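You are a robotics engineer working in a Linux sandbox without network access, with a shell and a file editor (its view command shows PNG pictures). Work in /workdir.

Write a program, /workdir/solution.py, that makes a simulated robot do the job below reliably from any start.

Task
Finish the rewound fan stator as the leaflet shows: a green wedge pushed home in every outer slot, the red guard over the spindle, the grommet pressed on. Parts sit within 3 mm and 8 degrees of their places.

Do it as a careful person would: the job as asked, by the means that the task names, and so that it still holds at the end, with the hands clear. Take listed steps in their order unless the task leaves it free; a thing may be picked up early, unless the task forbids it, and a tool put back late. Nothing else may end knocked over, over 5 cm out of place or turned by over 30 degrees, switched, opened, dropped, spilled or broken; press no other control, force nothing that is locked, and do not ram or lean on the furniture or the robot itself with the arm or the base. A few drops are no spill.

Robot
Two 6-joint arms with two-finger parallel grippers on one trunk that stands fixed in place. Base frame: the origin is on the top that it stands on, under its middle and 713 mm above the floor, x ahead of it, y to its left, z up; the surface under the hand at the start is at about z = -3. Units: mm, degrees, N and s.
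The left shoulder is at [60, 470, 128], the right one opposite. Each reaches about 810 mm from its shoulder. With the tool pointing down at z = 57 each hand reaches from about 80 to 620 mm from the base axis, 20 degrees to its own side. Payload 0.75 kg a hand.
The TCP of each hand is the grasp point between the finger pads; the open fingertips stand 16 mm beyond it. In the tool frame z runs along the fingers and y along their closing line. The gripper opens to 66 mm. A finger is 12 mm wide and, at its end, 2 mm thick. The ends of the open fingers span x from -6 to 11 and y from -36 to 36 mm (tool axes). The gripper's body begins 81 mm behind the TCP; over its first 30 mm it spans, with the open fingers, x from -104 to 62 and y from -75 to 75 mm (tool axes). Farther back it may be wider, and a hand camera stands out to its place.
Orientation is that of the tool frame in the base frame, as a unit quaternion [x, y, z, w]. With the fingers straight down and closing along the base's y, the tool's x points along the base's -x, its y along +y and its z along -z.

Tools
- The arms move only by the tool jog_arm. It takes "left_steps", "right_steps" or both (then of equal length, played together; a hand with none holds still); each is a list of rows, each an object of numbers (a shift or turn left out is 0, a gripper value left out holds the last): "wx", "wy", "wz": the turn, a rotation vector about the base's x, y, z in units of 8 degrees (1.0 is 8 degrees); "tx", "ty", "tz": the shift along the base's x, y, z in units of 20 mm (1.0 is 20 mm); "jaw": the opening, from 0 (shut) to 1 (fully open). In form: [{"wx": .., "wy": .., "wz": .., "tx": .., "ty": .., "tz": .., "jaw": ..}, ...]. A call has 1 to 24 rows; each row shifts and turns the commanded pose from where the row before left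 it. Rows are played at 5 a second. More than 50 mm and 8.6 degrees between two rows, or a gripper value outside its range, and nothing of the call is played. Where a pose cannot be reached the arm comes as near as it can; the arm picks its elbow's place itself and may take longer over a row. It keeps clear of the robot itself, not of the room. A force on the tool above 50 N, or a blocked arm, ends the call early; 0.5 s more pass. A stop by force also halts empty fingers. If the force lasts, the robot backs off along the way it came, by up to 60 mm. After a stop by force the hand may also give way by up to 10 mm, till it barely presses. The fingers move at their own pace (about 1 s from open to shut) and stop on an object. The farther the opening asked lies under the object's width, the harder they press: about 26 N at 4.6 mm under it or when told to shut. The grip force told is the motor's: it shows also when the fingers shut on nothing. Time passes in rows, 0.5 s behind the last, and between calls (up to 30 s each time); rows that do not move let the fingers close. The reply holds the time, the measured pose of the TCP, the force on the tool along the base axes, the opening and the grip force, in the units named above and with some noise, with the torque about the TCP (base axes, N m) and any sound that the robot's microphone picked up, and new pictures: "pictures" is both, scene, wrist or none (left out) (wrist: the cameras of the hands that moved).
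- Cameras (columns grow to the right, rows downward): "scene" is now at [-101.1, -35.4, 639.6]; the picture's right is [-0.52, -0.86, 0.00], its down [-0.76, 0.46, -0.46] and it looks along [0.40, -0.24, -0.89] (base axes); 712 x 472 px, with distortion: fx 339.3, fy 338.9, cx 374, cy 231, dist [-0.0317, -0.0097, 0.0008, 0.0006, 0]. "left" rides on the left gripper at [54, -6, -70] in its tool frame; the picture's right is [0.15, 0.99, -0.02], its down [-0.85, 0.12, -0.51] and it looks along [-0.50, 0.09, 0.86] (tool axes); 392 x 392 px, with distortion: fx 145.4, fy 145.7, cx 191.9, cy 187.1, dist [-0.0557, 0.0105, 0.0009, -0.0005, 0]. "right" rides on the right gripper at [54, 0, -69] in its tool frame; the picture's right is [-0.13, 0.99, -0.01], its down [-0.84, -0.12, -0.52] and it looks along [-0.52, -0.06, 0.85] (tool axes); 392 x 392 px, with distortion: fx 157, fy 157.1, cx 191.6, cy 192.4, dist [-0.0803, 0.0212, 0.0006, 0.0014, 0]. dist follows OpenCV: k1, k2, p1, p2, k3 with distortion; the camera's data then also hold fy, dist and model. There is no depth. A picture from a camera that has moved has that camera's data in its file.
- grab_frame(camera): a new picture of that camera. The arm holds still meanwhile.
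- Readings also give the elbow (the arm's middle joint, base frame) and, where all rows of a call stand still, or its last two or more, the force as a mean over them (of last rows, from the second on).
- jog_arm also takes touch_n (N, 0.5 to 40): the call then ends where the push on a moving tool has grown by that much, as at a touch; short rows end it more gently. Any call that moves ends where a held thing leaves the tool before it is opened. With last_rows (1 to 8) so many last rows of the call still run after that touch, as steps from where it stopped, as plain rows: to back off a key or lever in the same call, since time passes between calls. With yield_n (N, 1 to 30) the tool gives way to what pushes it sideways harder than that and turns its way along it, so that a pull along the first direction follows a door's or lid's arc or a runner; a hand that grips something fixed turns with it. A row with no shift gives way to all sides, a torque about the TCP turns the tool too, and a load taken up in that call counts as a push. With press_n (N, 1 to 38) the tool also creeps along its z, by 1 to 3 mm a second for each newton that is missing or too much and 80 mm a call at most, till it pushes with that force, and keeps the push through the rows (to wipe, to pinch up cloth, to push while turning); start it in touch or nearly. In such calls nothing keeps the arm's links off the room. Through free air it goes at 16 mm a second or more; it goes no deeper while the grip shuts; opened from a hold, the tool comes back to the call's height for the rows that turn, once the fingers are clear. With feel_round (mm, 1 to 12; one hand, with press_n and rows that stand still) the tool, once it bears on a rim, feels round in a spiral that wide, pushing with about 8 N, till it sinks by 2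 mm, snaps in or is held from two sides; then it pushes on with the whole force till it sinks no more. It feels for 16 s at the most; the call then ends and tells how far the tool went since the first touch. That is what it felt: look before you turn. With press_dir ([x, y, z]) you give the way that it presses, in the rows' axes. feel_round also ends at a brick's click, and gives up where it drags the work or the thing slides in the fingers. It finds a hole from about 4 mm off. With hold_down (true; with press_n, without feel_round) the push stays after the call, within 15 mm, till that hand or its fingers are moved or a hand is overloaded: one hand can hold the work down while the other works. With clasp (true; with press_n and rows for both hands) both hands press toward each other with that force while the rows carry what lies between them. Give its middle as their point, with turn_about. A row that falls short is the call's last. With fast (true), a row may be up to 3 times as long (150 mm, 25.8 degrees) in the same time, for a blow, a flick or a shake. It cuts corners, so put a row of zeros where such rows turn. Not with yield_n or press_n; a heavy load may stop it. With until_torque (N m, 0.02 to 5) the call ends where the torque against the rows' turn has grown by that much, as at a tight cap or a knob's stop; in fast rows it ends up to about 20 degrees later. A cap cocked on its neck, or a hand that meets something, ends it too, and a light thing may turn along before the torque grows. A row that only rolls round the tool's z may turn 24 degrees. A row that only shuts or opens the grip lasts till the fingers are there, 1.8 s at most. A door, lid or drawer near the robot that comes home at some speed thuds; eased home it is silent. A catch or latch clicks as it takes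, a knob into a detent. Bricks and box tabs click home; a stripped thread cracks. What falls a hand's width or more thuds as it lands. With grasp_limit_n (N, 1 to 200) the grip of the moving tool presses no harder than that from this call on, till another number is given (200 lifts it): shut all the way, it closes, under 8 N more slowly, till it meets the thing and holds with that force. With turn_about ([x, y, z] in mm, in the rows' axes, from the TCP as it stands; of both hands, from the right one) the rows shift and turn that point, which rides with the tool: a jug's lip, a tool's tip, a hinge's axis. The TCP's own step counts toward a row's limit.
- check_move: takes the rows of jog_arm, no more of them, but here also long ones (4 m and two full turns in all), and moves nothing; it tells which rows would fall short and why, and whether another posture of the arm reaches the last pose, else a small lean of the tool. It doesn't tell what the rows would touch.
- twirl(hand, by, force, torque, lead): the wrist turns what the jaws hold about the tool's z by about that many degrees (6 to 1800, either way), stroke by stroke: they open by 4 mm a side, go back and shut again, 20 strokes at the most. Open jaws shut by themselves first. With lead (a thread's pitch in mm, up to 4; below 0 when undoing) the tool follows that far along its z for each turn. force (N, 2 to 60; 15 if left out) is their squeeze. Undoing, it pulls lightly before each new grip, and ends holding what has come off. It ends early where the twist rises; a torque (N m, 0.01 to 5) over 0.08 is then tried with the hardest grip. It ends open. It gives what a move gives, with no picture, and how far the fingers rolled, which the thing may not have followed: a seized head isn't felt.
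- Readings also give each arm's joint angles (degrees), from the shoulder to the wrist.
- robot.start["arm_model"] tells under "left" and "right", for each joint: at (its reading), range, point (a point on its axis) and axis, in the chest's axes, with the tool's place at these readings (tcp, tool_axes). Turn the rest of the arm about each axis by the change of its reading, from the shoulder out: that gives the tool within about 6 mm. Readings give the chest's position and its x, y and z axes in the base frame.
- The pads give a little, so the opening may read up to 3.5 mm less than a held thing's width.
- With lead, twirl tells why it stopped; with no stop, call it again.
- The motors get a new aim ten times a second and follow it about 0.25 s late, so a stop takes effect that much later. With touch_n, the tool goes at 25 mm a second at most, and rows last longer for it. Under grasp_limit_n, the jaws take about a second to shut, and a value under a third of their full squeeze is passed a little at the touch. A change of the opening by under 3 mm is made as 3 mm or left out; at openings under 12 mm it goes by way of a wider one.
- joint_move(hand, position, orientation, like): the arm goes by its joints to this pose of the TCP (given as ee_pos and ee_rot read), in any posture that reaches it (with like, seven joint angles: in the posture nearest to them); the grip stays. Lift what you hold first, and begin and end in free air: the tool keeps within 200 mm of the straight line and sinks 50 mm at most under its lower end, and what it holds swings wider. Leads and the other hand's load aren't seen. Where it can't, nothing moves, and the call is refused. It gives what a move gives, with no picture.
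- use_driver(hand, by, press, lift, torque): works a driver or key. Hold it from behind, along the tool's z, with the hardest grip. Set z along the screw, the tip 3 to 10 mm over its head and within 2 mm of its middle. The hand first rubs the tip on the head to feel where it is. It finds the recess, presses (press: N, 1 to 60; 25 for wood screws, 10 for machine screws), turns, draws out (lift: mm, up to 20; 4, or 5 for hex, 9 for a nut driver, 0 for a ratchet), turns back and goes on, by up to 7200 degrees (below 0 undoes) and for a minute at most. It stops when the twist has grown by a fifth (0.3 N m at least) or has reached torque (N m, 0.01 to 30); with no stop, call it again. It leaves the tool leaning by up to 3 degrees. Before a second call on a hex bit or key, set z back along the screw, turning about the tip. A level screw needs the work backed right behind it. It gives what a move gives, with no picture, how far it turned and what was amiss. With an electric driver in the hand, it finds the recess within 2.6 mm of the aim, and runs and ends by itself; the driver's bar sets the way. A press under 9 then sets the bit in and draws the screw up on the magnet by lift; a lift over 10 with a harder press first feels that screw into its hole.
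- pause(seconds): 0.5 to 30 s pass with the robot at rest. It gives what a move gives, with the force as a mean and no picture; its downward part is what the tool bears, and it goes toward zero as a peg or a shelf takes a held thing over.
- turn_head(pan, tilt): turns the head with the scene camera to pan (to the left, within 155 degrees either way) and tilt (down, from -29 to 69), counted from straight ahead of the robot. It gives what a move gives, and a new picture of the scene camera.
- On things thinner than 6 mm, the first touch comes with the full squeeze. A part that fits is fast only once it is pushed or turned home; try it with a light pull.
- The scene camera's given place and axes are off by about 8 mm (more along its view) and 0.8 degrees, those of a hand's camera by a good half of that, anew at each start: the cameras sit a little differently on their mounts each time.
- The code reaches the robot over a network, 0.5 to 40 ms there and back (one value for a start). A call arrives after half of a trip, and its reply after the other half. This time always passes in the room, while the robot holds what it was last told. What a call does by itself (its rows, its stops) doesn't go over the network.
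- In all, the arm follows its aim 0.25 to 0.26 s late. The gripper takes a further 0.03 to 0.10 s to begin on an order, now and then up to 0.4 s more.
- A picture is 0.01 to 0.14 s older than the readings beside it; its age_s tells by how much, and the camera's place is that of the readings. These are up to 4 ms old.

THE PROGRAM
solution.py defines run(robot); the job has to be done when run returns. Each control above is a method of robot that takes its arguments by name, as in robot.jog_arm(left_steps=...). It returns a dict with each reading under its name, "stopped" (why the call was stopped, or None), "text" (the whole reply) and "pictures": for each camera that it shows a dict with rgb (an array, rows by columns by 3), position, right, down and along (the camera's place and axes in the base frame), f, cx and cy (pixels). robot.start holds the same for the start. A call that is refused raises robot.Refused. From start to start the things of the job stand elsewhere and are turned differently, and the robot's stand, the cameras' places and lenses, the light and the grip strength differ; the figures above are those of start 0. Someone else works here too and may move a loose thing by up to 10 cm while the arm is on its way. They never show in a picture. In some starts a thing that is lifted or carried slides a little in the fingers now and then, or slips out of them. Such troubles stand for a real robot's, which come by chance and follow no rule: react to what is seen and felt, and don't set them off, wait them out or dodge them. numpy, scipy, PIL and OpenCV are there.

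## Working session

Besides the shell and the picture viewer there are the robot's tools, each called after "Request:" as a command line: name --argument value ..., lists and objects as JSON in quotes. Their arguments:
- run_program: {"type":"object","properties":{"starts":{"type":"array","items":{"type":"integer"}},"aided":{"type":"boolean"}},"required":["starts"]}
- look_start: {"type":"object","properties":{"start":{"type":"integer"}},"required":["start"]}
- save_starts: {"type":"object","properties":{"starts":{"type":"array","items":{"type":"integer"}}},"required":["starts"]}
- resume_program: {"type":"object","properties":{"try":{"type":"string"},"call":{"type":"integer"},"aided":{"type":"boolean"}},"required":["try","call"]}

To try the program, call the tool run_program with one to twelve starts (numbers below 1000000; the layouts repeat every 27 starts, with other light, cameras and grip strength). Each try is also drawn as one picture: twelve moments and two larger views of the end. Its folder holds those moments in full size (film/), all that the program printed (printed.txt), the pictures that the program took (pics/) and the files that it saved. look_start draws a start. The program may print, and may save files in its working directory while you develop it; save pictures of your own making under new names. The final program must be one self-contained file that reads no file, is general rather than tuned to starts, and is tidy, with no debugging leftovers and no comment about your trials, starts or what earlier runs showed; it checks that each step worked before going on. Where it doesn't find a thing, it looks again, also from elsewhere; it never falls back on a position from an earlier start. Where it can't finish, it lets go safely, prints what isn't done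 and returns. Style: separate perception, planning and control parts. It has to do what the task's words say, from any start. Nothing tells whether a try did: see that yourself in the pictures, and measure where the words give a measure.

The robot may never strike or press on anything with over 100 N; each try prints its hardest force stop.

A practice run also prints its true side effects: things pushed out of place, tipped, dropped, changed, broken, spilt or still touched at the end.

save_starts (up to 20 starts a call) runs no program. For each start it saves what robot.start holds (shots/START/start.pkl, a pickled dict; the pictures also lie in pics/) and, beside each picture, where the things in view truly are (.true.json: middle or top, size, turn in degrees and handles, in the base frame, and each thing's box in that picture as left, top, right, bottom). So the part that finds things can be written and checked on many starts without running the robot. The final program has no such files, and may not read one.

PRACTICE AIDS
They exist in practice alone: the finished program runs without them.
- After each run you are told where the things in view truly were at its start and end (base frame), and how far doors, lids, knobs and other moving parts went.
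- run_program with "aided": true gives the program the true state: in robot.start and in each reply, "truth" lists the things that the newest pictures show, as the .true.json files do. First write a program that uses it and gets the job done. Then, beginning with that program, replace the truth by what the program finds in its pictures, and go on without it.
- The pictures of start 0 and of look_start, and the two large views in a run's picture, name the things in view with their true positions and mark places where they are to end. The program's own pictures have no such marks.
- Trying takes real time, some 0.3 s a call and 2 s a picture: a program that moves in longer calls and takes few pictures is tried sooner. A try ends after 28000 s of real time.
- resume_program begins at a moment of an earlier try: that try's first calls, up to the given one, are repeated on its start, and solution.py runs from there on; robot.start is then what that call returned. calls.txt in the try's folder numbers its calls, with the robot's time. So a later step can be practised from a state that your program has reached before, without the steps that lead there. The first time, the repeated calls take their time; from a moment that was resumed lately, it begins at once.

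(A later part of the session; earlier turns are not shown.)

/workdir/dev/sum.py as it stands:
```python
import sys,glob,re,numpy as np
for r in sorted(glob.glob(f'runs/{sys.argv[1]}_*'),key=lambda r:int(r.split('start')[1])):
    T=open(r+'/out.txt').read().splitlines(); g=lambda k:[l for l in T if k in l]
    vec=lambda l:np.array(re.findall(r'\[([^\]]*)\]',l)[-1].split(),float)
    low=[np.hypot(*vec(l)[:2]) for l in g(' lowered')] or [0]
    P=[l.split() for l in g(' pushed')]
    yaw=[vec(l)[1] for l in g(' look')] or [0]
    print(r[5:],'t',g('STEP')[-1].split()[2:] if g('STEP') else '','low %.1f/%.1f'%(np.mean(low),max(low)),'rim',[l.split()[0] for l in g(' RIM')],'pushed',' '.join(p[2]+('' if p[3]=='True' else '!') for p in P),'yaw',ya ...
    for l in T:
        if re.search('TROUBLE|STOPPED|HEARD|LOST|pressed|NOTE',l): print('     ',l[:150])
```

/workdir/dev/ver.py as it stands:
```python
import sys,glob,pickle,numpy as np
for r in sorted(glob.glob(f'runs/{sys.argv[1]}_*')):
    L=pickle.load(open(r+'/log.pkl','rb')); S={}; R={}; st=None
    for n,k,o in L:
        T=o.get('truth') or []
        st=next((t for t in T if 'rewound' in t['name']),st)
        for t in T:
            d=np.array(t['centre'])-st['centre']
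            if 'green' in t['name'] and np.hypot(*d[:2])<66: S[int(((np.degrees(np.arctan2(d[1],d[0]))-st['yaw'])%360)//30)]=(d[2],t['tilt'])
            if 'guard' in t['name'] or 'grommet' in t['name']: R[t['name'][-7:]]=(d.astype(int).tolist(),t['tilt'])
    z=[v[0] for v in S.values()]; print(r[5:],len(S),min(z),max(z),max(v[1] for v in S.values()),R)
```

Request:
run_program --starts '[69,70,71,72,73,74,75,76]' --aided true

```text
start 69: the program ran to its end; ended at 941 s after 462 calls; force stops 0; side effects: none; picture: runs/028_start69/film.png
truly, at the start (base frame, mm): red guard disc middle [304.0, 7.0, 11.0], turned -33.0 degrees; black rubber grommet middle [233.0, -427.0, 10.0], turned 7.0 degrees; green slot wedge middle [244.0, -120.0, 19.0], turned 89.0 degrees; green slot wedge middle [258.0, -89.0, 19.0], turned 85.0 degrees; green slot wedge middle [260.0, -35.0, 19.0], turned 87.0 degrees; green slot wedge middle [303.0, -107.0, 19.0], turned 106.0 degrees; green slot wedge middle [300.0, -74.0, 19.0], turned 89.0 degrees; green slot wedge middle [263.0, -62.0, 19.0], turned 108.0 degrees; green slot wedge middle [224.0, -360.0, 19.0], turned -67.0 degrees; rewound fan stator middle [262.0, -224.0, 57.0], turned -91.0 degrees; stator leaflet middle [466.0, -223.0, 124.0], turned -91.0 degrees; wedging board middle [262.0, -224.0, 14.0], turned -91.0 degrees
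truly, at the end (base frame, mm): red guard disc middle [263.0, -223.0, 58.0], turned -49.0 degrees; black rubber grommet middle [263.0, -223.0, 100.0], turned -6.0 degrees; green slot wedge middle [222.0, -264.0, 46.0], turned -135.0 degrees; green slot wedge middle [247.0, -167.0, 46.0], turned 105.0 degrees; green slot wedge middle [207.0, -238.0, 46.0], turned -164.0 degrees; green slot wedge middle [277.0, -166.0, 46.0], turned 75.0 degrees; green slot wedge middle [221.0, -182.0, 46.0], turned 135.0 degrees; green slot wedge middle [206.0, -208.0, 46.0], turned 165.0 degrees; green slot wedge middle [248.0, -279.0, 46.0], turned 75.0 degrees; green slot wedge middle [319.0, -238.0, 46.0], turned -15.0 degrees; green slot wedge middle [278.0, -279.0, 48.0], turned 105.0 degrees; green slot wedge middle [304.0, -181.0, 46.0], turned 45.0 degrees; green slot wedge middle [319.0, -208.0, 46.0], turned -165.0 degrees; green slot wedge middle [304.0, -264.0, 47.0], turned -45.0 degrees; rewound fan stator middle [263.0, -223.0, 57.0], turned -90.0 degrees; wedging board middle [263.0, -223.0, 14.0], turned -91.0 degrees
truly, parts that move: red side cutters handle turns from 0 (shut) to 38 (open) degrees: -0 at the start, -0 to -0 on the way, -0 at the end
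The wedges, guard and grommet are all home.

start 70: the program ran to its end; ended at 902 s after 427 calls; force stops 0; side effects: none; picture: runs/028_start70/film.png
truly, at the start (base frame, mm): red guard disc middle [312.0, 38.0, 10.0], turned -46.0 degrees; black rubber grommet middle [260.0, -414.0, 9.0], turned -72.0 degrees; green slot wedge middle [270.0, -25.0, 18.0], turned 74.0 degrees; green slot wedge middle [315.0, -34.0, 18.0], turned 103.0 degrees; green slot wedge middle [242.0, -288.0, 18.0], turned -113.0 degrees; green slot wedge middle [222.0, -378.0, 18.0], turned -92.0 degrees; green slot wedge middle [301.0, -338.0, 18.0], turned 82.0 degrees; rewound fan stator middle [271.0, -205.0, 57.0], turned -92.0 degrees; stator leaflet middle [475.0, -207.0, 125.0], turned -92.0 degrees; wedging board middle [271.0, -205.0, 13.0], turned -92.0 degrees
truly, at the end (base frame, mm): red guard disc middle [271.0, -205.0, 58.0], turned -62.0 degrees; black rubber grommet middle [270.0, -205.0, 101.0], turned 1.0 degrees; green slot wedge middle [212.0, -217.0, 46.0], turned -169.0 degrees; green slot wedge middle [251.0, -262.0, 46.0], turned -108.0 degrees; green slot wedge middle [230.0, -160.0, 46.0], turned 132.0 degrees; green slot wedge middle [213.0, -186.0, 47.0], turned 162.0 degrees; green slot wedge middle [226.0, -245.0, 46.0], turned -138.0 degrees; green slot wedge middle [258.0, -146.0, 47.0], turned 102.0 degrees; green slot wedge middle [289.0, -148.0, 47.0], turned 71.0 degrees; green slot wedge middle [327.0, -224.0, 46.0], turned 163.0 degrees; green slot wedge middle [310.0, -250.0, 46.0], turned -48.0 degrees; green slot wedge middle [315.0, -165.0, 46.0], turned 42.0 degrees; green slot wedge middle [329.0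, -193.0, 46.0], turned -168.0 degrees; green slot wedge middle [282.0, -264.0, 46.0], turned 102.0 degrees; rewound fan stator middle [270.0, -205.0, 57.0], turned -93.0 degrees; wedging board middle [271.0, -205.0, 13.0], turned -92.0 degrees
The wedges, guard and grommet are all home.

start 71: the program ran to its end; ended at 968 s after 467 calls; force stops 0; side effects: none; picture: runs/028_start71/film.png
truly, at the start (base frame, mm): red guard disc middle [164.0, 144.0, 9.0], turned 2.0 degrees; black rubber grommet middle [261.0, -307.0, 8.0], turned 33.0 degrees; green slot wedge middle [208.0, -15.0, 17.0], turned -64.0 degrees; green slot wedge middle [197.0, 41.0, 17.0], turned -78.0 degrees; green slot wedge middle [192.0, 88.0, 17.0], turned 101.0 degrees; green slot wedge middle [256.0, 30.0, 17.0], turned 98.0 degrees; green slot wedge middle [221.0, 105.0, 17.0], turned -62.0 degrees; green slot wedge middle [248.0, -189.0, 17.0], turned -77.0 degrees; green slot wedge middle [237.0, -220.0, 17.0], turned -57.0 degrees; green slot wedge middle [257.0, -272.0, 17.0], turned -90.0 degrees; green slot wedge middle [268.0, -187.0, 17.0], turned -72.0 degrees; green slot wedge middle [295.0, -212.0, 17.0], turned -84.0 degrees; green slot wedge middle [291.0, -260.0, 17.0], turned -44.0 degrees; stator leaflet middle [444.0, -37.0, 122.0], turned -78.0 degrees; rewound fan stator middle [246.0, -85.0, 54.0], turned -78.0 degrees; wedging board middle [246.0, -85.0, 12.0], turned -78.0 degrees
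truly, at the end (base frame, mm): red guard disc middle [246.0, -86.0, 56.0], turned -10.0 degrees; black rubber grommet middle [246.0, -85.0, 97.0], turned 48.0 degrees; green slot wedge middle [242.0, -143.0, 44.0], turned -93.0 degrees; green slot wedge middle [195.0, -111.0, 44.0], turned 26.0 degrees; green slot wedge middle [249.0, -28.0, 44.0], turned 86.0 degrees; green slot wedge middle [278.0, -38.0, 44.0], turned -123.0 degrees; green slot wedge middle [189.0, -82.0, 45.0], turned -3.0 degrees; green slot wedge middle [214.0, -133.0, 45.0], turned -124.0 degrees; green slot wedge middle [198.0, -54.0, 44.0], turned -33.0 degrees; green slot wedge middle [303.0, -89.0, 45.0], turned -3.0 degrees; green slot wedge middle [272.0, -137.0, 45.0], turned -63.0 degrees; green slot wedge middle [297.0, -60.0, 44.0], turned 27.0 degrees; green slot wedge middle [220.0, -34.0, 44.0], turned -64.0 degrees; green slot wedge middle [294.0, -117.0, 44.0], turned -33.0 degrees; rewound fan stator middle [246.0, -85.0, 54.0], turned -78.0 degrees; wedging board middle [246.0, -86.0, 12.0], turned -78.0 degrees
The wedges, guard and grommet are all home.

start 72: the program ran to its end; ended at 979 s after 475 calls; force stops 0; side effects: none; picture: runs/028_start72/film.png
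truly, at the start (base frame, mm): red guard disc middle [254.0, 30.0, 10.0], turned 101.0 degrees; black rubber grommet middle [310.0, -384.0, 9.0], turned 77.0 degrees; green slot wedge middle [241.0, -81.0, 18.0], turned 96.0 degrees; green slot wedge middle [238.0, -47.0, 18.0], turned 88.0 degrees; green slot wedge middle [234.0, -14.0, 18.0], turned 96.0 degrees; green slot wedge middle [286.0, -90.0, 18.0], turned -95.0 degrees; green slot wedge middle [294.0, -33.0, 18.0], turned 92.0 degrees; green slot wedge middle [276.0, -10.0, 18.0], turned -91.0 degrees; rewound fan stator middle [273.0, -181.0, 55.0], turned -84.0 degrees; stator leaflet middle [475.0, -155.0, 120.0], turned -84.0 degrees; wedging board middle [273.0, -181.0, 13.0], turned -84.0 degrees
truly, at the end (base frame, mm): red guard disc middle [273.0, -181.0, 57.0], turned 87.0 degrees; black rubber grommet middle [273.0, -181.0, 99.0], turned 79.0 degrees; green slot wedge middle [215.0, -172.0, 46.0], turned 170.0 degrees; green slot wedge middle [219.0, -202.0, 45.0], turned -159.0 degrees; green slot wedge middle [237.0, -227.0, 45.0], turned -129.0 degrees; green slot wedge middle [282.0, -123.0, 45.0], turned -99.0 degrees; green slot wedge middle [252.0, -127.0, 45.0], turned 111.0 degrees; green slot wedge middle [264.0, -239.0, 46.0], turned -99.0 degrees; green slot wedge middle [310.0, -136.0, 45.0], turned -129.0 degrees; green slot wedge middle [331.0, -190.0, 46.0], turned 171.0 degrees; green slot wedge middle [294.0, -235.0, 46.0], turned 111.0 degrees; green slot wedge middle [327.0, -160.0, 45.0], turned 21.0 degrees; green slot wedge middle [227.0, -145.0, 45.0], turned 141.0 degrees; green slot wedge middle [318.0, -218.0, 45.0], turned 141.0 degrees; rewound fan stator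 middle [273.0, -181.0, 55.0], turned -84.0 degrees; wedging board middle [273.0, -181.0, 13.0], turned -84.0 degrees
truly, parts that move: red side cutters handle turns from 0 (shut) to 38 (open) degrees: 0 at the start, 0 to 0 on the way, 0 at the end; orange side cutters handle turns from 0 (shut) to 38 (open) degrees: -0 at the start, -0 to -0 on the way, -0 at the end
The wedges, guard and grommet are all home.

start 73: the program ran to its end; ended at 1025 s after 514 calls; force stops 0; side effects: none; picture: runs/028_start73/film.png
truly, at the start (base frame, mm): red guard disc middle [306.0, 81.0, 12.0], turned 112.0 degrees; black rubber grommet middle [294.0, -391.0, 11.0], turned -40.0 degrees; green slot wedge middle [268.0, -68.0, 20.0], turned 79.0 degrees; green slot wedge middle [274.0, -15.0, 20.0], turned 88.0 degrees; green slot wedge middle [275.0, 20.0, 20.0], turned 88.0 degrees; green slot wedge middle [334.0, -27.0, 20.0], turned -121.0 degrees; green slot wedge middle [334.0, -6.0, 20.0], turned 55.0 degrees; green slot wedge middle [319.0, 18.0, 20.0], turned -92.0 degrees; green slot wedge middle [245.0, -314.0, 20.0], turned 78.0 degrees; green slot wedge middle [280.0, -326.0, 20.0], turned 88.0 degrees; rewound fan stator middle [290.0, -157.0, 59.0], turned -92.0 degrees; wedging board middle [290.0, -157.0, 15.0], turned -92.0 degrees; stator leaflet middle [494.0, -160.0, 121.0], turned -92.0 degrees
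truly, at the end (base frame, mm): red guard disc middle [290.0, -157.0, 61.0], turned 96.0 degrees; black rubber grommet middle [290.0, -157.0, 105.0], turned 3.0 degrees; green slot wedge middle [336.0, -117.0, 49.0], turned 41.0 degrees; green slot wedge middle [230.0, -169.0, 49.0], turned -169.0 degrees; green slot wedge middle [270.0, -214.0, 49.0], turned 71.0 degrees; green slot wedge middle [309.0, -100.0, 49.0], turned -109.0 degrees; green slot wedge middle [278.0, -98.0, 49.0], turned -79.0 degrees; green slot wedge middle [244.0, -197.0, 49.0], turned 41.0 degrees; green slot wedge middle [349.0, -146.0, 49.0], turned -169.0 degrees; green slot wedge middle [250.0, -111.0, 49.0], turned 130.0 degrees; green slot wedge middle [329.0, -203.0, 49.0], turned 131.0 degrees; green slot wedge middle [347.0, -177.0, 49.0], turned 161.0 degrees; green slot wedge middle [232.0, -137.0, 49.0], turned -20.0 degrees; green slot wedge middle [301.0, -216.0, 49.0], turned 102.0 degrees; rewound fan stator middle [290.0, -157.0, 59.0], turned -94.0 degrees; wedging board middle [290.0, -157.0, 15.0], turned -92.0 degrees
The wedges, guard and grommet are all home.

start 74: the program ran to its end; ended at 901 s after 426 calls; force stops 0; side effects: none; picture: runs/028_start74/film.png
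truly, at the start (base frame, mm): red guard disc middle [229.0, 98.0, 15.0], turned -157.0 degrees; black rubber grommet middle [319.0, -367.0, 14.0], turned -135.0 degrees; green slot wedge middle [272.0, -53.0, 23.0], turned -93.0 degrees; green slot wedge middle [255.0, -6.0, 23.0], turned -86.0 degrees; green slot wedge middle [270.0, 21.0, 23.0], turned 134.0 degrees; green slot wedge middle [299.0, -36.0, 23.0], turned -91.0 degrees; green slot wedge middle [297.0, -3.0, 23.0], turned -80.0 degrees; green slot wedge middle [308.0, 35.0, 23.0], turned 95.0 degrees; green slot wedge middle [246.0, -242.0, 23.0], turned -102.0 degrees; green slot wedge middle [252.0, -279.0, 23.0], turned -83.0 degrees; green slot wedge middle [260.0, -315.0, 23.0], turned -75.0 degrees; green slot wedge middle [327.0, -232.0, 23.0], turned 100.0 degrees; green slot wedge middle [315.0, -274.0, 23.0], turned 92.0 degrees; green slot wedge middle [317.0, -308.0, 23.0], turned -90.0 degrees; rewound fan stator middle [285.0, -140.0, 61.0], turned -86.0 degrees; stator leaflet middle [489.0, -122.0, 131.0], turned -86.0 degrees
truly, at the end (base frame, mm): red guard disc middle [286.0, -140.0, 63.0], turned -172.0 degrees; black rubber grommet middle [285.0, -140.0, 104.0], turned -90.0 degrees; green slot wedge middle [324.0, -97.0, 50.0], turned -132.0 degrees; green slot wedge middle [247.0, -184.0, 50.0], turned 48.0 degrees; green slot wedge middle [297.0, -83.0, 51.0], turned 78.0 degrees; green slot wedge middle [230.0, -159.0, 50.0], turned 18.0 degrees; green slot wedge middle [274.0, -197.0, 51.0], turned -102.0 degrees; green slot wedge middle [267.0, -85.0, 50.0], turned -72.0 degrees; green slot wedge middle [342.0, -152.0, 51.0], turned -12.0 degrees; green slot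 wedge middle [329.0, -179.0, 50.0], turned -41.0 degrees; green slot wedge middle [304.0, -196.0, 50.0], turned -72.0 degrees; green slot wedge middle [341.0, -122.0, 51.0], turned -162.0 degrees; green slot wedge middle [228.0, -129.0, 50.0], turned 168.0 degrees; green slot wedge middle [242.0, -102.0, 52.0], turned -41.0 degrees; rewound fan stator middle [285.0, -140.0, 61.0], turned -87.0 degrees; wedging board middle [285.0, -140.0, 18.0], turned -86.0 degrees
The wedges, guard and grommet are all home.

start 75: the program ran to its end; ended at 936 s after 451 calls; force stops 0; side effects: none; picture: runs/028_start75/film.png
truly, at the start (base frame, mm): red guard disc middle [323.0, 94.0, 7.0], turned 156.0 degrees; black rubber grommet middle [247.0, -376.0, 6.0], turned -175.0 degrees; green slot wedge middle [250.0, -39.0, 15.0], turned -105.0 degrees; green slot wedge middle [307.0, -34.0, 15.0], turned 81.0 degrees; green slot wedge middle [296.0, 5.0, 15.0], turned 85.0 degrees; green slot wedge middle [313.0, 40.0, 15.0], turned 82.0 degrees; green slot wedge middle [219.0, -238.0, 15.0], turned -76.0 degrees; green slot wedge middle [231.0, -261.0, 15.0], turned 85.0 degrees; green slot wedge middle [245.0, -297.0, 15.0], turned 73.0 degrees; green slot wedge middle [288.0, -233.0, 15.0], turned 107.0 degrees; green slot wedge middle [257.0, -262.0, 15.0], turned -80.0 degrees; green slot wedge middle [252.0, -282.0, 15.0], turned 92.0 degrees; stator leaflet middle [468.0, -141.0, 123.0], turned -95.0 degrees; rewound fan stator middle [263.0, -128.0, 52.0], turned -95.0 degrees; wedging board middle [263.0, -128.0, 10.0], turned -95.0 degrees
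truly, at the end (base frame, mm): red guard disc middle [264.0, -127.0, 54.0], turned 138.0 degrees; black rubber grommet middle [264.0, -128.0, 95.0], turned -151.0 degrees; green slot wedge middle [283.0, -73.0, 42.0], turned 70.0 degrees; green slot wedge middle [220.0, -165.0, 42.0], turned 41.0 degrees; green slot wedge middle [209.0, -108.0, 42.0], turned 160.0 degrees; green slot wedge middle [253.0, -71.0, 43.0], turned 100.0 degrees; green slot wedge middle [244.0, -182.0, 43.0], turned 71.0 degrees; green slot wedge middle [226.0, -84.0, 43.0], turned 131.0 degrees; green slot wedge middle [320.0, -117.0, 42.0], turned 11.0 degrees; green slot wedge middle [207.0, -138.0, 43.0], turned -170.0 degrees; green slot wedge middle [274.0, -184.0, 43.0], turned 101.0 degrees; green slot wedge middle [308.0, -90.0, 43.0], turned -139.0 degrees; green slot wedge middle [301.0, -172.0, 42.0], turned 131.0 degrees; rewound fan stator middle [264.0, -128.0, 52.0], turned -94.0 degrees; wedging board middle [264.0, -128.0, 10.0], turned -95.0 degrees; stator leaflet middle [468.0, -141.0, 123.0], turned -95.0 degrees
The wedges, guard and grommet are all home.

start 76: the program ran to its end; ended at 938 s after 442 calls; force stops 0; side effects: none; picture: runs/028_start76/film.png
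truly, at the start (base frame, mm): red guard disc middle [278.0, 104.0, 13.0], turned 141.0 degrees; black rubber grommet middle [198.0, -383.0, 12.0], turned 173.0 degrees; green slot wedge middle [237.0, 65.0, 21.0], turned 71.0 degrees; green slot wedge middle [210.0, -217.0, 21.0], turned 83.0 degrees; green slot wedge middle [207.0, -263.0, 21.0], turned 84.0 degrees; green slot wedge middle [187.0, -290.0, 21.0], turned -112.0 degrees; green slot wedge middle [254.0, -212.0, 21.0], turned 102.0 degrees; green slot wedge middle [248.0, -267.0, 21.0], turned -96.0 degrees; green slot wedge middle [230.0, -303.0, 21.0], turned -119.0 degrees; rewound fan stator middle [242.0, -131.0, 58.0], turned -96.0 degrees; stator leaflet middle [445.0, -147.0, 127.0], turned -96.0 degrees; wedging board middle [242.0, -131.0, 15.0], turned -96.0 degrees; work cloth middle [621.0, 55.0, -3.0], its own corners [[383.0, 479.0, -2.0], [348.0, -336.0, -3.0], [829.0, -324.0, -4.0], [896.0, 409.0, -3.0]], 100% lying open
truly, at the end (base frame, mm): red guard disc middle [242.0, -129.0, 60.0], turned 141.0 degrees; black rubber grommet middle [242.0, -130.0, 101.0], turned -157.0 degrees; green slot wedge middle [299.0, -121.0, 49.0], turned 8.0 degrees; green slot wedge middle [188.0, -108.0, 49.0], turned 158.0 degrees; green slot wedge middle [263.0, -76.0, 49.0], turned -111.0 degrees; green slot wedge middle [287.0, -94.0, 49.0], turned -142.0 degrees; green slot wedge middle [185.0, -138.0, 49.0], turned 8.0 degrees; green slot wedge middle [197.0, -166.0, 49.0], turned -142.0 degrees; green slot wedge middle [296.0, -151.0, 48.0], turned 159.0 degrees; green slot wedge middle [233.0, -72.0, 48.0], turned 98.0 degrees; green slot wedge middle [278.0, -175.0, 49.0], turned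 -52.0 degrees; green slot wedge middle [221.0, -183.0, 48.0], turned 68.0 degrees; green slot wedge middle [206.0, -84.0, 48.0], turned -52.0 degrees; green slot wedge middle [251.0, -187.0, 49.0], turned -82.0 degrees; rewound fan stator middle [242.0, -130.0, 58.0], turned -96.0 degrees; wedging board middle [242.0, -130.0, 15.0], turned -96.0 degrees
The wedges, guard and grommet are all home.
```

```bash
cd /workdir && python dev/sum.py 028; python dev/ver.py 028; for r in runs/028_*; do grep -E " seated (guard|grommet)" $r/out.txt | tr '\n' ';'; echo; done; for r in runs/028_*; do grep -E " seated [0-9]" $r/out.txt | head -12 | awk '{printf "%s ", $4}'; echo; done
```

```text
028_start69 t ['grommet', '869.9'] low 0.6/1.3 rim [] pushed 1.8 1.9 1.5 -0.1 0.9 2.0 0.5 1.6 0.8 0.4 0.6 1.0 0.0! -0.5 yaw 1.55
028_start70 t ['grommet', '837.5'] low 0.8/1.3 rim [] pushed 0.7 1.1 1.0 0.8 1.1 2.5 0.9 0.5 2.2 1.4 1.5 2.8 0.2! 0.5 yaw -1.09
028_start71 t ['grommet', '897.4'] low 0.5/1.0 rim [] pushed 1.9 0.6 1.8 -0.5 0.9 -0.3 0.9 1.2 1.6 0.7 1.4 1.9 1.0! 0.2 yaw -0.71
028_start72 t ['grommet', '936.8'] low 0.7/1.6 rim [] pushed 1.0 0.4 1.9 1.5 0.2 0.7 0.4 0.6 1.6 0.3 0.9 0.8 -1.3! -3.5! yaw 0.2
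      468  pressed -3.6 True
028_start73 t ['grommet', '949.0'] low 0.5/1.0 rim [] pushed -1.6 -1.8 -0.6 1.6 1.0 -0.5 1.6 -0.8 -0.7 0.2 0.4 1.5 6.6! 0.4 yaw -1.76
028_start74 t ['grommet', '843.1'] low 0.7/1.2 rim [] pushed 0.3 0.7 1.9 1.5 1.2 2.3 0.7 1.8 1.8 0.5 1.5 0.7 -0.1! 0.4 yaw -0.39
028_start75 t ['grommet', '891.7'] low 0.7/1.4 rim [] pushed 1.4 1.3 1.0 1.3 2.0 0.5 2.4 1.1 0.9 2.2 0.7 1.4 0.5! -3.6! yaw 0.69
      444  pressed -2.5 True
028_start76 t ['grommet', '863.5'] low 0.7/1.5 rim [] pushed 1.6 2.3 2.0 1.8 1.7 1.4 2.1 1.4 2.1 1.8 1.3 1.8 1.3! 0.6 yaw 0.06
028_start69 12 -11.0 -9.0 1 {'rd disc': ([0, 0, 1], 0), 'grommet': ([0, 0, 43], 0)}
028_start70 12 -11.0 -10.0 1 {'rd disc': ([1, 0, 1], 0), 'grommet': ([0, 0, 44], 0)}
028_start71 12 -10.0 -9.0 2 {'rd disc': ([0, -1, 2], 0), 'grommet': ([0, 0, 43], 0)}
028_start72 12 -10.0 -9.0 1 {'rd disc': ([0, 0, 2], 0), 'grommet': ([0, 0, 44], 0)}
028_start73 12 -10.0 -10.0 0 {'rd disc': ([0, 0, 2], 0), 'grommet': ([0, 0, 46], 0)}
028_start74 12 -11.0 -9.0 1 {'rd disc': ([1, 0, 2], 0), 'grommet': ([0, 0, 43], 0)}
028_start75 12 -10.0 -9.0 1 {'rd disc': ([0, 1, 2], 0), 'grommet': ([0, 0, 43], 0)}
028_start76 12 -10.0 -9.0 2 {'rd disc': ([0, 1, 2], 0), 'grommet': ([0, 0, 43], 0)}
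16  seated guard 0.21 2.7;16  seated grommet 0.44 -3.1;430  seated guard 0.88 -0.3;461  seated grommet 0.93 0.4;
16  seated guard 0.23 -1.9;16  seated grommet 0.45 -4.3;400  seated guard 0.86 -0.4;426  seated grommet 0.93 0.3;
16  seated guard 0.24 3.3;16  seated grommet 0.4 -3.2;435  seated guard 0.91 -0.2;466  seated grommet 0.87 0.2;
16  seated guard 0.23 2.8;16  seated grommet 0.38 -3.6;418  seated guard 0.86 -0.5;455  seated grommet 0.93 1.6;474  seated grommet 0.93 0.4;
16  seated guard 0.2 3.7;16  seated grommet 0.35 -4.0;479  seated guard 0.89 -0.3;513  seated grommet 0.92 0.2;
16  seated guard 0.24 7.4;16  seated grommet 0.42 -3.8;403  seated guard 0.86 -0.5;425  seated grommet 0.91 0.3;
16  seated guard 0.25 2.4;16  seated grommet 0.35 -4.4;398  seated guard 0.87 -0.5;430  seated grommet 0.86 1.5;450  seated grommet 0.91 0.4;
16  seated guard 0.23 2.5;16  seated grommet 0.43 -3.0;409  seated guard 0.88 -0.6;441  seated grommet 0.93 0.0;
0.0 0.0 0.0 0.0 0.0 0.0 0.17 0.0 0.0 0.0 0.0 0.0 
0.0 0.0 0.06 0.0 0.0 0.13 0.1 0.0 0.0 0.0 0.0 0.09 
0.0 0.0 0.0 0.0 0.0 0.0 0.07 0.0 0.0 0.0 0.0 0.02 
0.0 0.0 0.0 0.0 0.0 0.16 0.11 0.0 0.0 0.0 0.0 0.0 
0.0 0.0 0.0 0.0 0.0 0.0 0.0 0.0 0.0 0.0 0.0 0.0 
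0.0 0.0 0.0 0.0 0.0 0.16 0.0 0.0 0.0 0.0 0.0 0.0 
0.0 0.0 0.06 0.0 0.0 0.0 0.12 0.0 0.0 0.0 0.0 0.04 
0.13 0.0 0.0 0.0 0.0 0.02 0.06 0.0 0.0 0.0 0.0 0.03 
```

View /workdir/runs/028_start73/film.png

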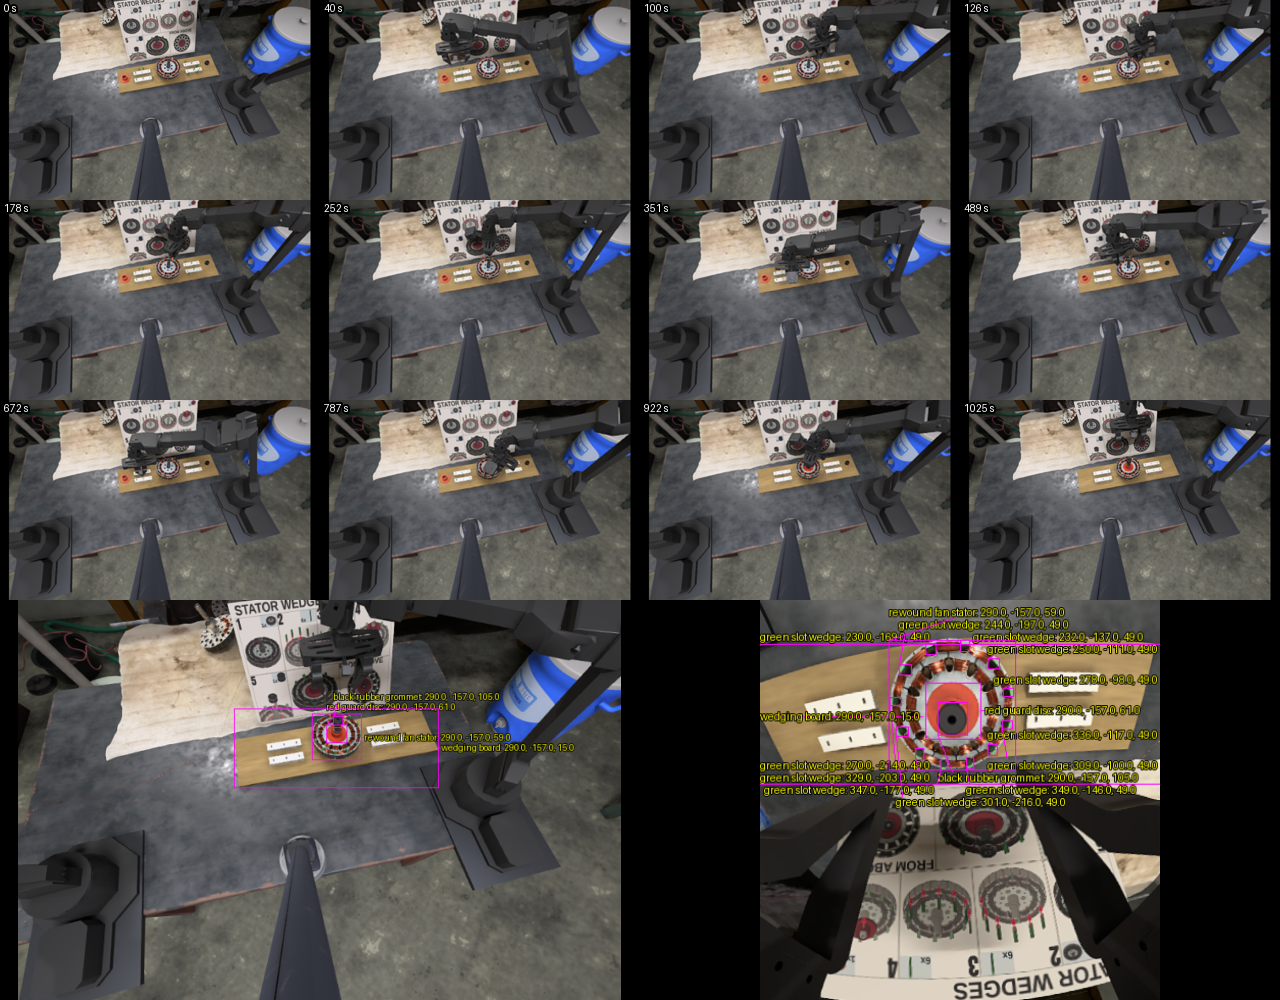

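```bash
cd /workdir && ls dev; cat dev/t8.py; cat dev/lost.py; grep -hE " seated (guard|grommet)" runs/02[0-7]_*/out.txt | awk '{print $3,$4}' | sort -k2 -n | head -20
```

```text
a1.py
a10.py
a11.py
a12.py
a13.py
a2.py
a3.py
a4.py
a5.py
a6.py
a7.py
a8.py
a9.py
build.py
cam.py
cmds.py
drift.py
drop.py
ed.py
exp1.py
exp2.py
exp3.py
exp4.py
explore_base.py
held.py
kin.py
leaf.py
lint.py
logtail.py
lost.py
m.png
m2.png
model.py
mont.py
off.py
rows.py
seg.sh
show.py
src_027
sum.py
surveys
t1.py
t10.py
t11.py
t12.py
t13.py
t14.py
t2.py
t3.py
t4.py
t5.py
t6.py
t7.py
t8.py
t9.py
tab.py
tab2.py
tr.py
ver.py
z0.png
z1.png
exec(open('solution.py').read().split('import pickle as _pickle')[0])
import pickle,time,sys
np.set_printoptions(precision=2,suppress=True,linewidth=200,legacy="1.25"); say=print
def job_at(run):
    L=pickle.load(open(f'runs/{run}/log.pkl','rb')); st=L[0][2]; ch=Chain(st,'right')
    j=Job.__new__(Job); j.tracker=tr=Tracker(ch,Picture(st['pictures']['right'],ch,st),(0,0,0,0)); j.bench=Bench(tr); j.planner=Planner(tr,j.bench); j.done=set()
    def pic(i,after=True):
        o=L[i][2]; p=Picture(o['pictures']['right'],ch,o); tr.state=L[min(max(i+after,first),len(L)-1)][2]['state'].copy(); tr.covariance=o['cov'].copy(); tr.last_joints=p.joints; tr.place(p); return p
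    S=[i for i,(n,k,o) in enumerate(L) if o.get('tag')=='survey' and o['pictures']]; first=S[-1]+1
    P=[pic(i) for i in S]; j.scale=tr.scale; j.wedge_finder=WedgeFinder(tr.scale,P); j.finders={s:RoundFinder(s,tr.scale) for s in (Kit.GUARD,Kit.GROMMET)}
    return j,L,pic,P
if __name__=='__main__':
  for run in ('017_start7','017_start4','017_start5'):
    j,L,pic,P=job_at(run); I=[i for i in range(20,300) if 'right' in L[i][2].get('pictures',{})]
    print([(i,round(t/DEG)) for i in I if (t:=j.tracker._stator_turn(pic(i)))])
    if run=='017_start4':
        Q=[pic(i) for i in I if L[i][2]['tag']=='again'][:11]; t=time.time()
        for n in range(3,7): j.wedge_proud(n,Q)
        print(time.time()-t)
import sys
__name__='x'; exec(open('dev/t8.py').read()); say=lambda *a:0
ims=[]
for a in sys.argv[1:]:
    run,i=a.split(':'); j,L,pic,P=job_at(run); p=pic(int(i),False); tr=j.tracker
    im=cv2.resize(p.rgb[...,::-1].astype(np.uint8),None,fx=1.6,fy=1.6,interpolation=cv2.INTER_CUBIC)
    f=tr._fit(p,(5,3,2)); m,due,found=tr._match_outline(p,f.state,2); ok=found[np.abs(m(f.state))<0.7]
    for k,q in zip(due,p.project(tr._outline_points(f.state,due))): cv2.circle(im,tuple(((q+.5)*1.6-.5).round().astype(int)),1,(0,255,0) if k in ok else (0,0,255),-1)
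    print(a,f.share,f.edges,len(due)); ims.append(im)
while len(ims)%2: ims.append(ims[0]*0)
cv2.imwrite('dev/m.png',np.vstack([np.hstack(ims[i:i+2]) for i in range(0,len(ims),2)]))
guard 0.8
guard 0.83
guard 0.85
grommet 0.86
grommet 0.86
guard 0.86
guard 0.86
guard 0.86
guard 0.86
guard 0.86
guard 0.86
guard 0.86
guard 0.86
guard 0.86
guard 0.86
grommet 0.87
grommet 0.87
guard 0.87
guard 0.87
guard 0.87
```

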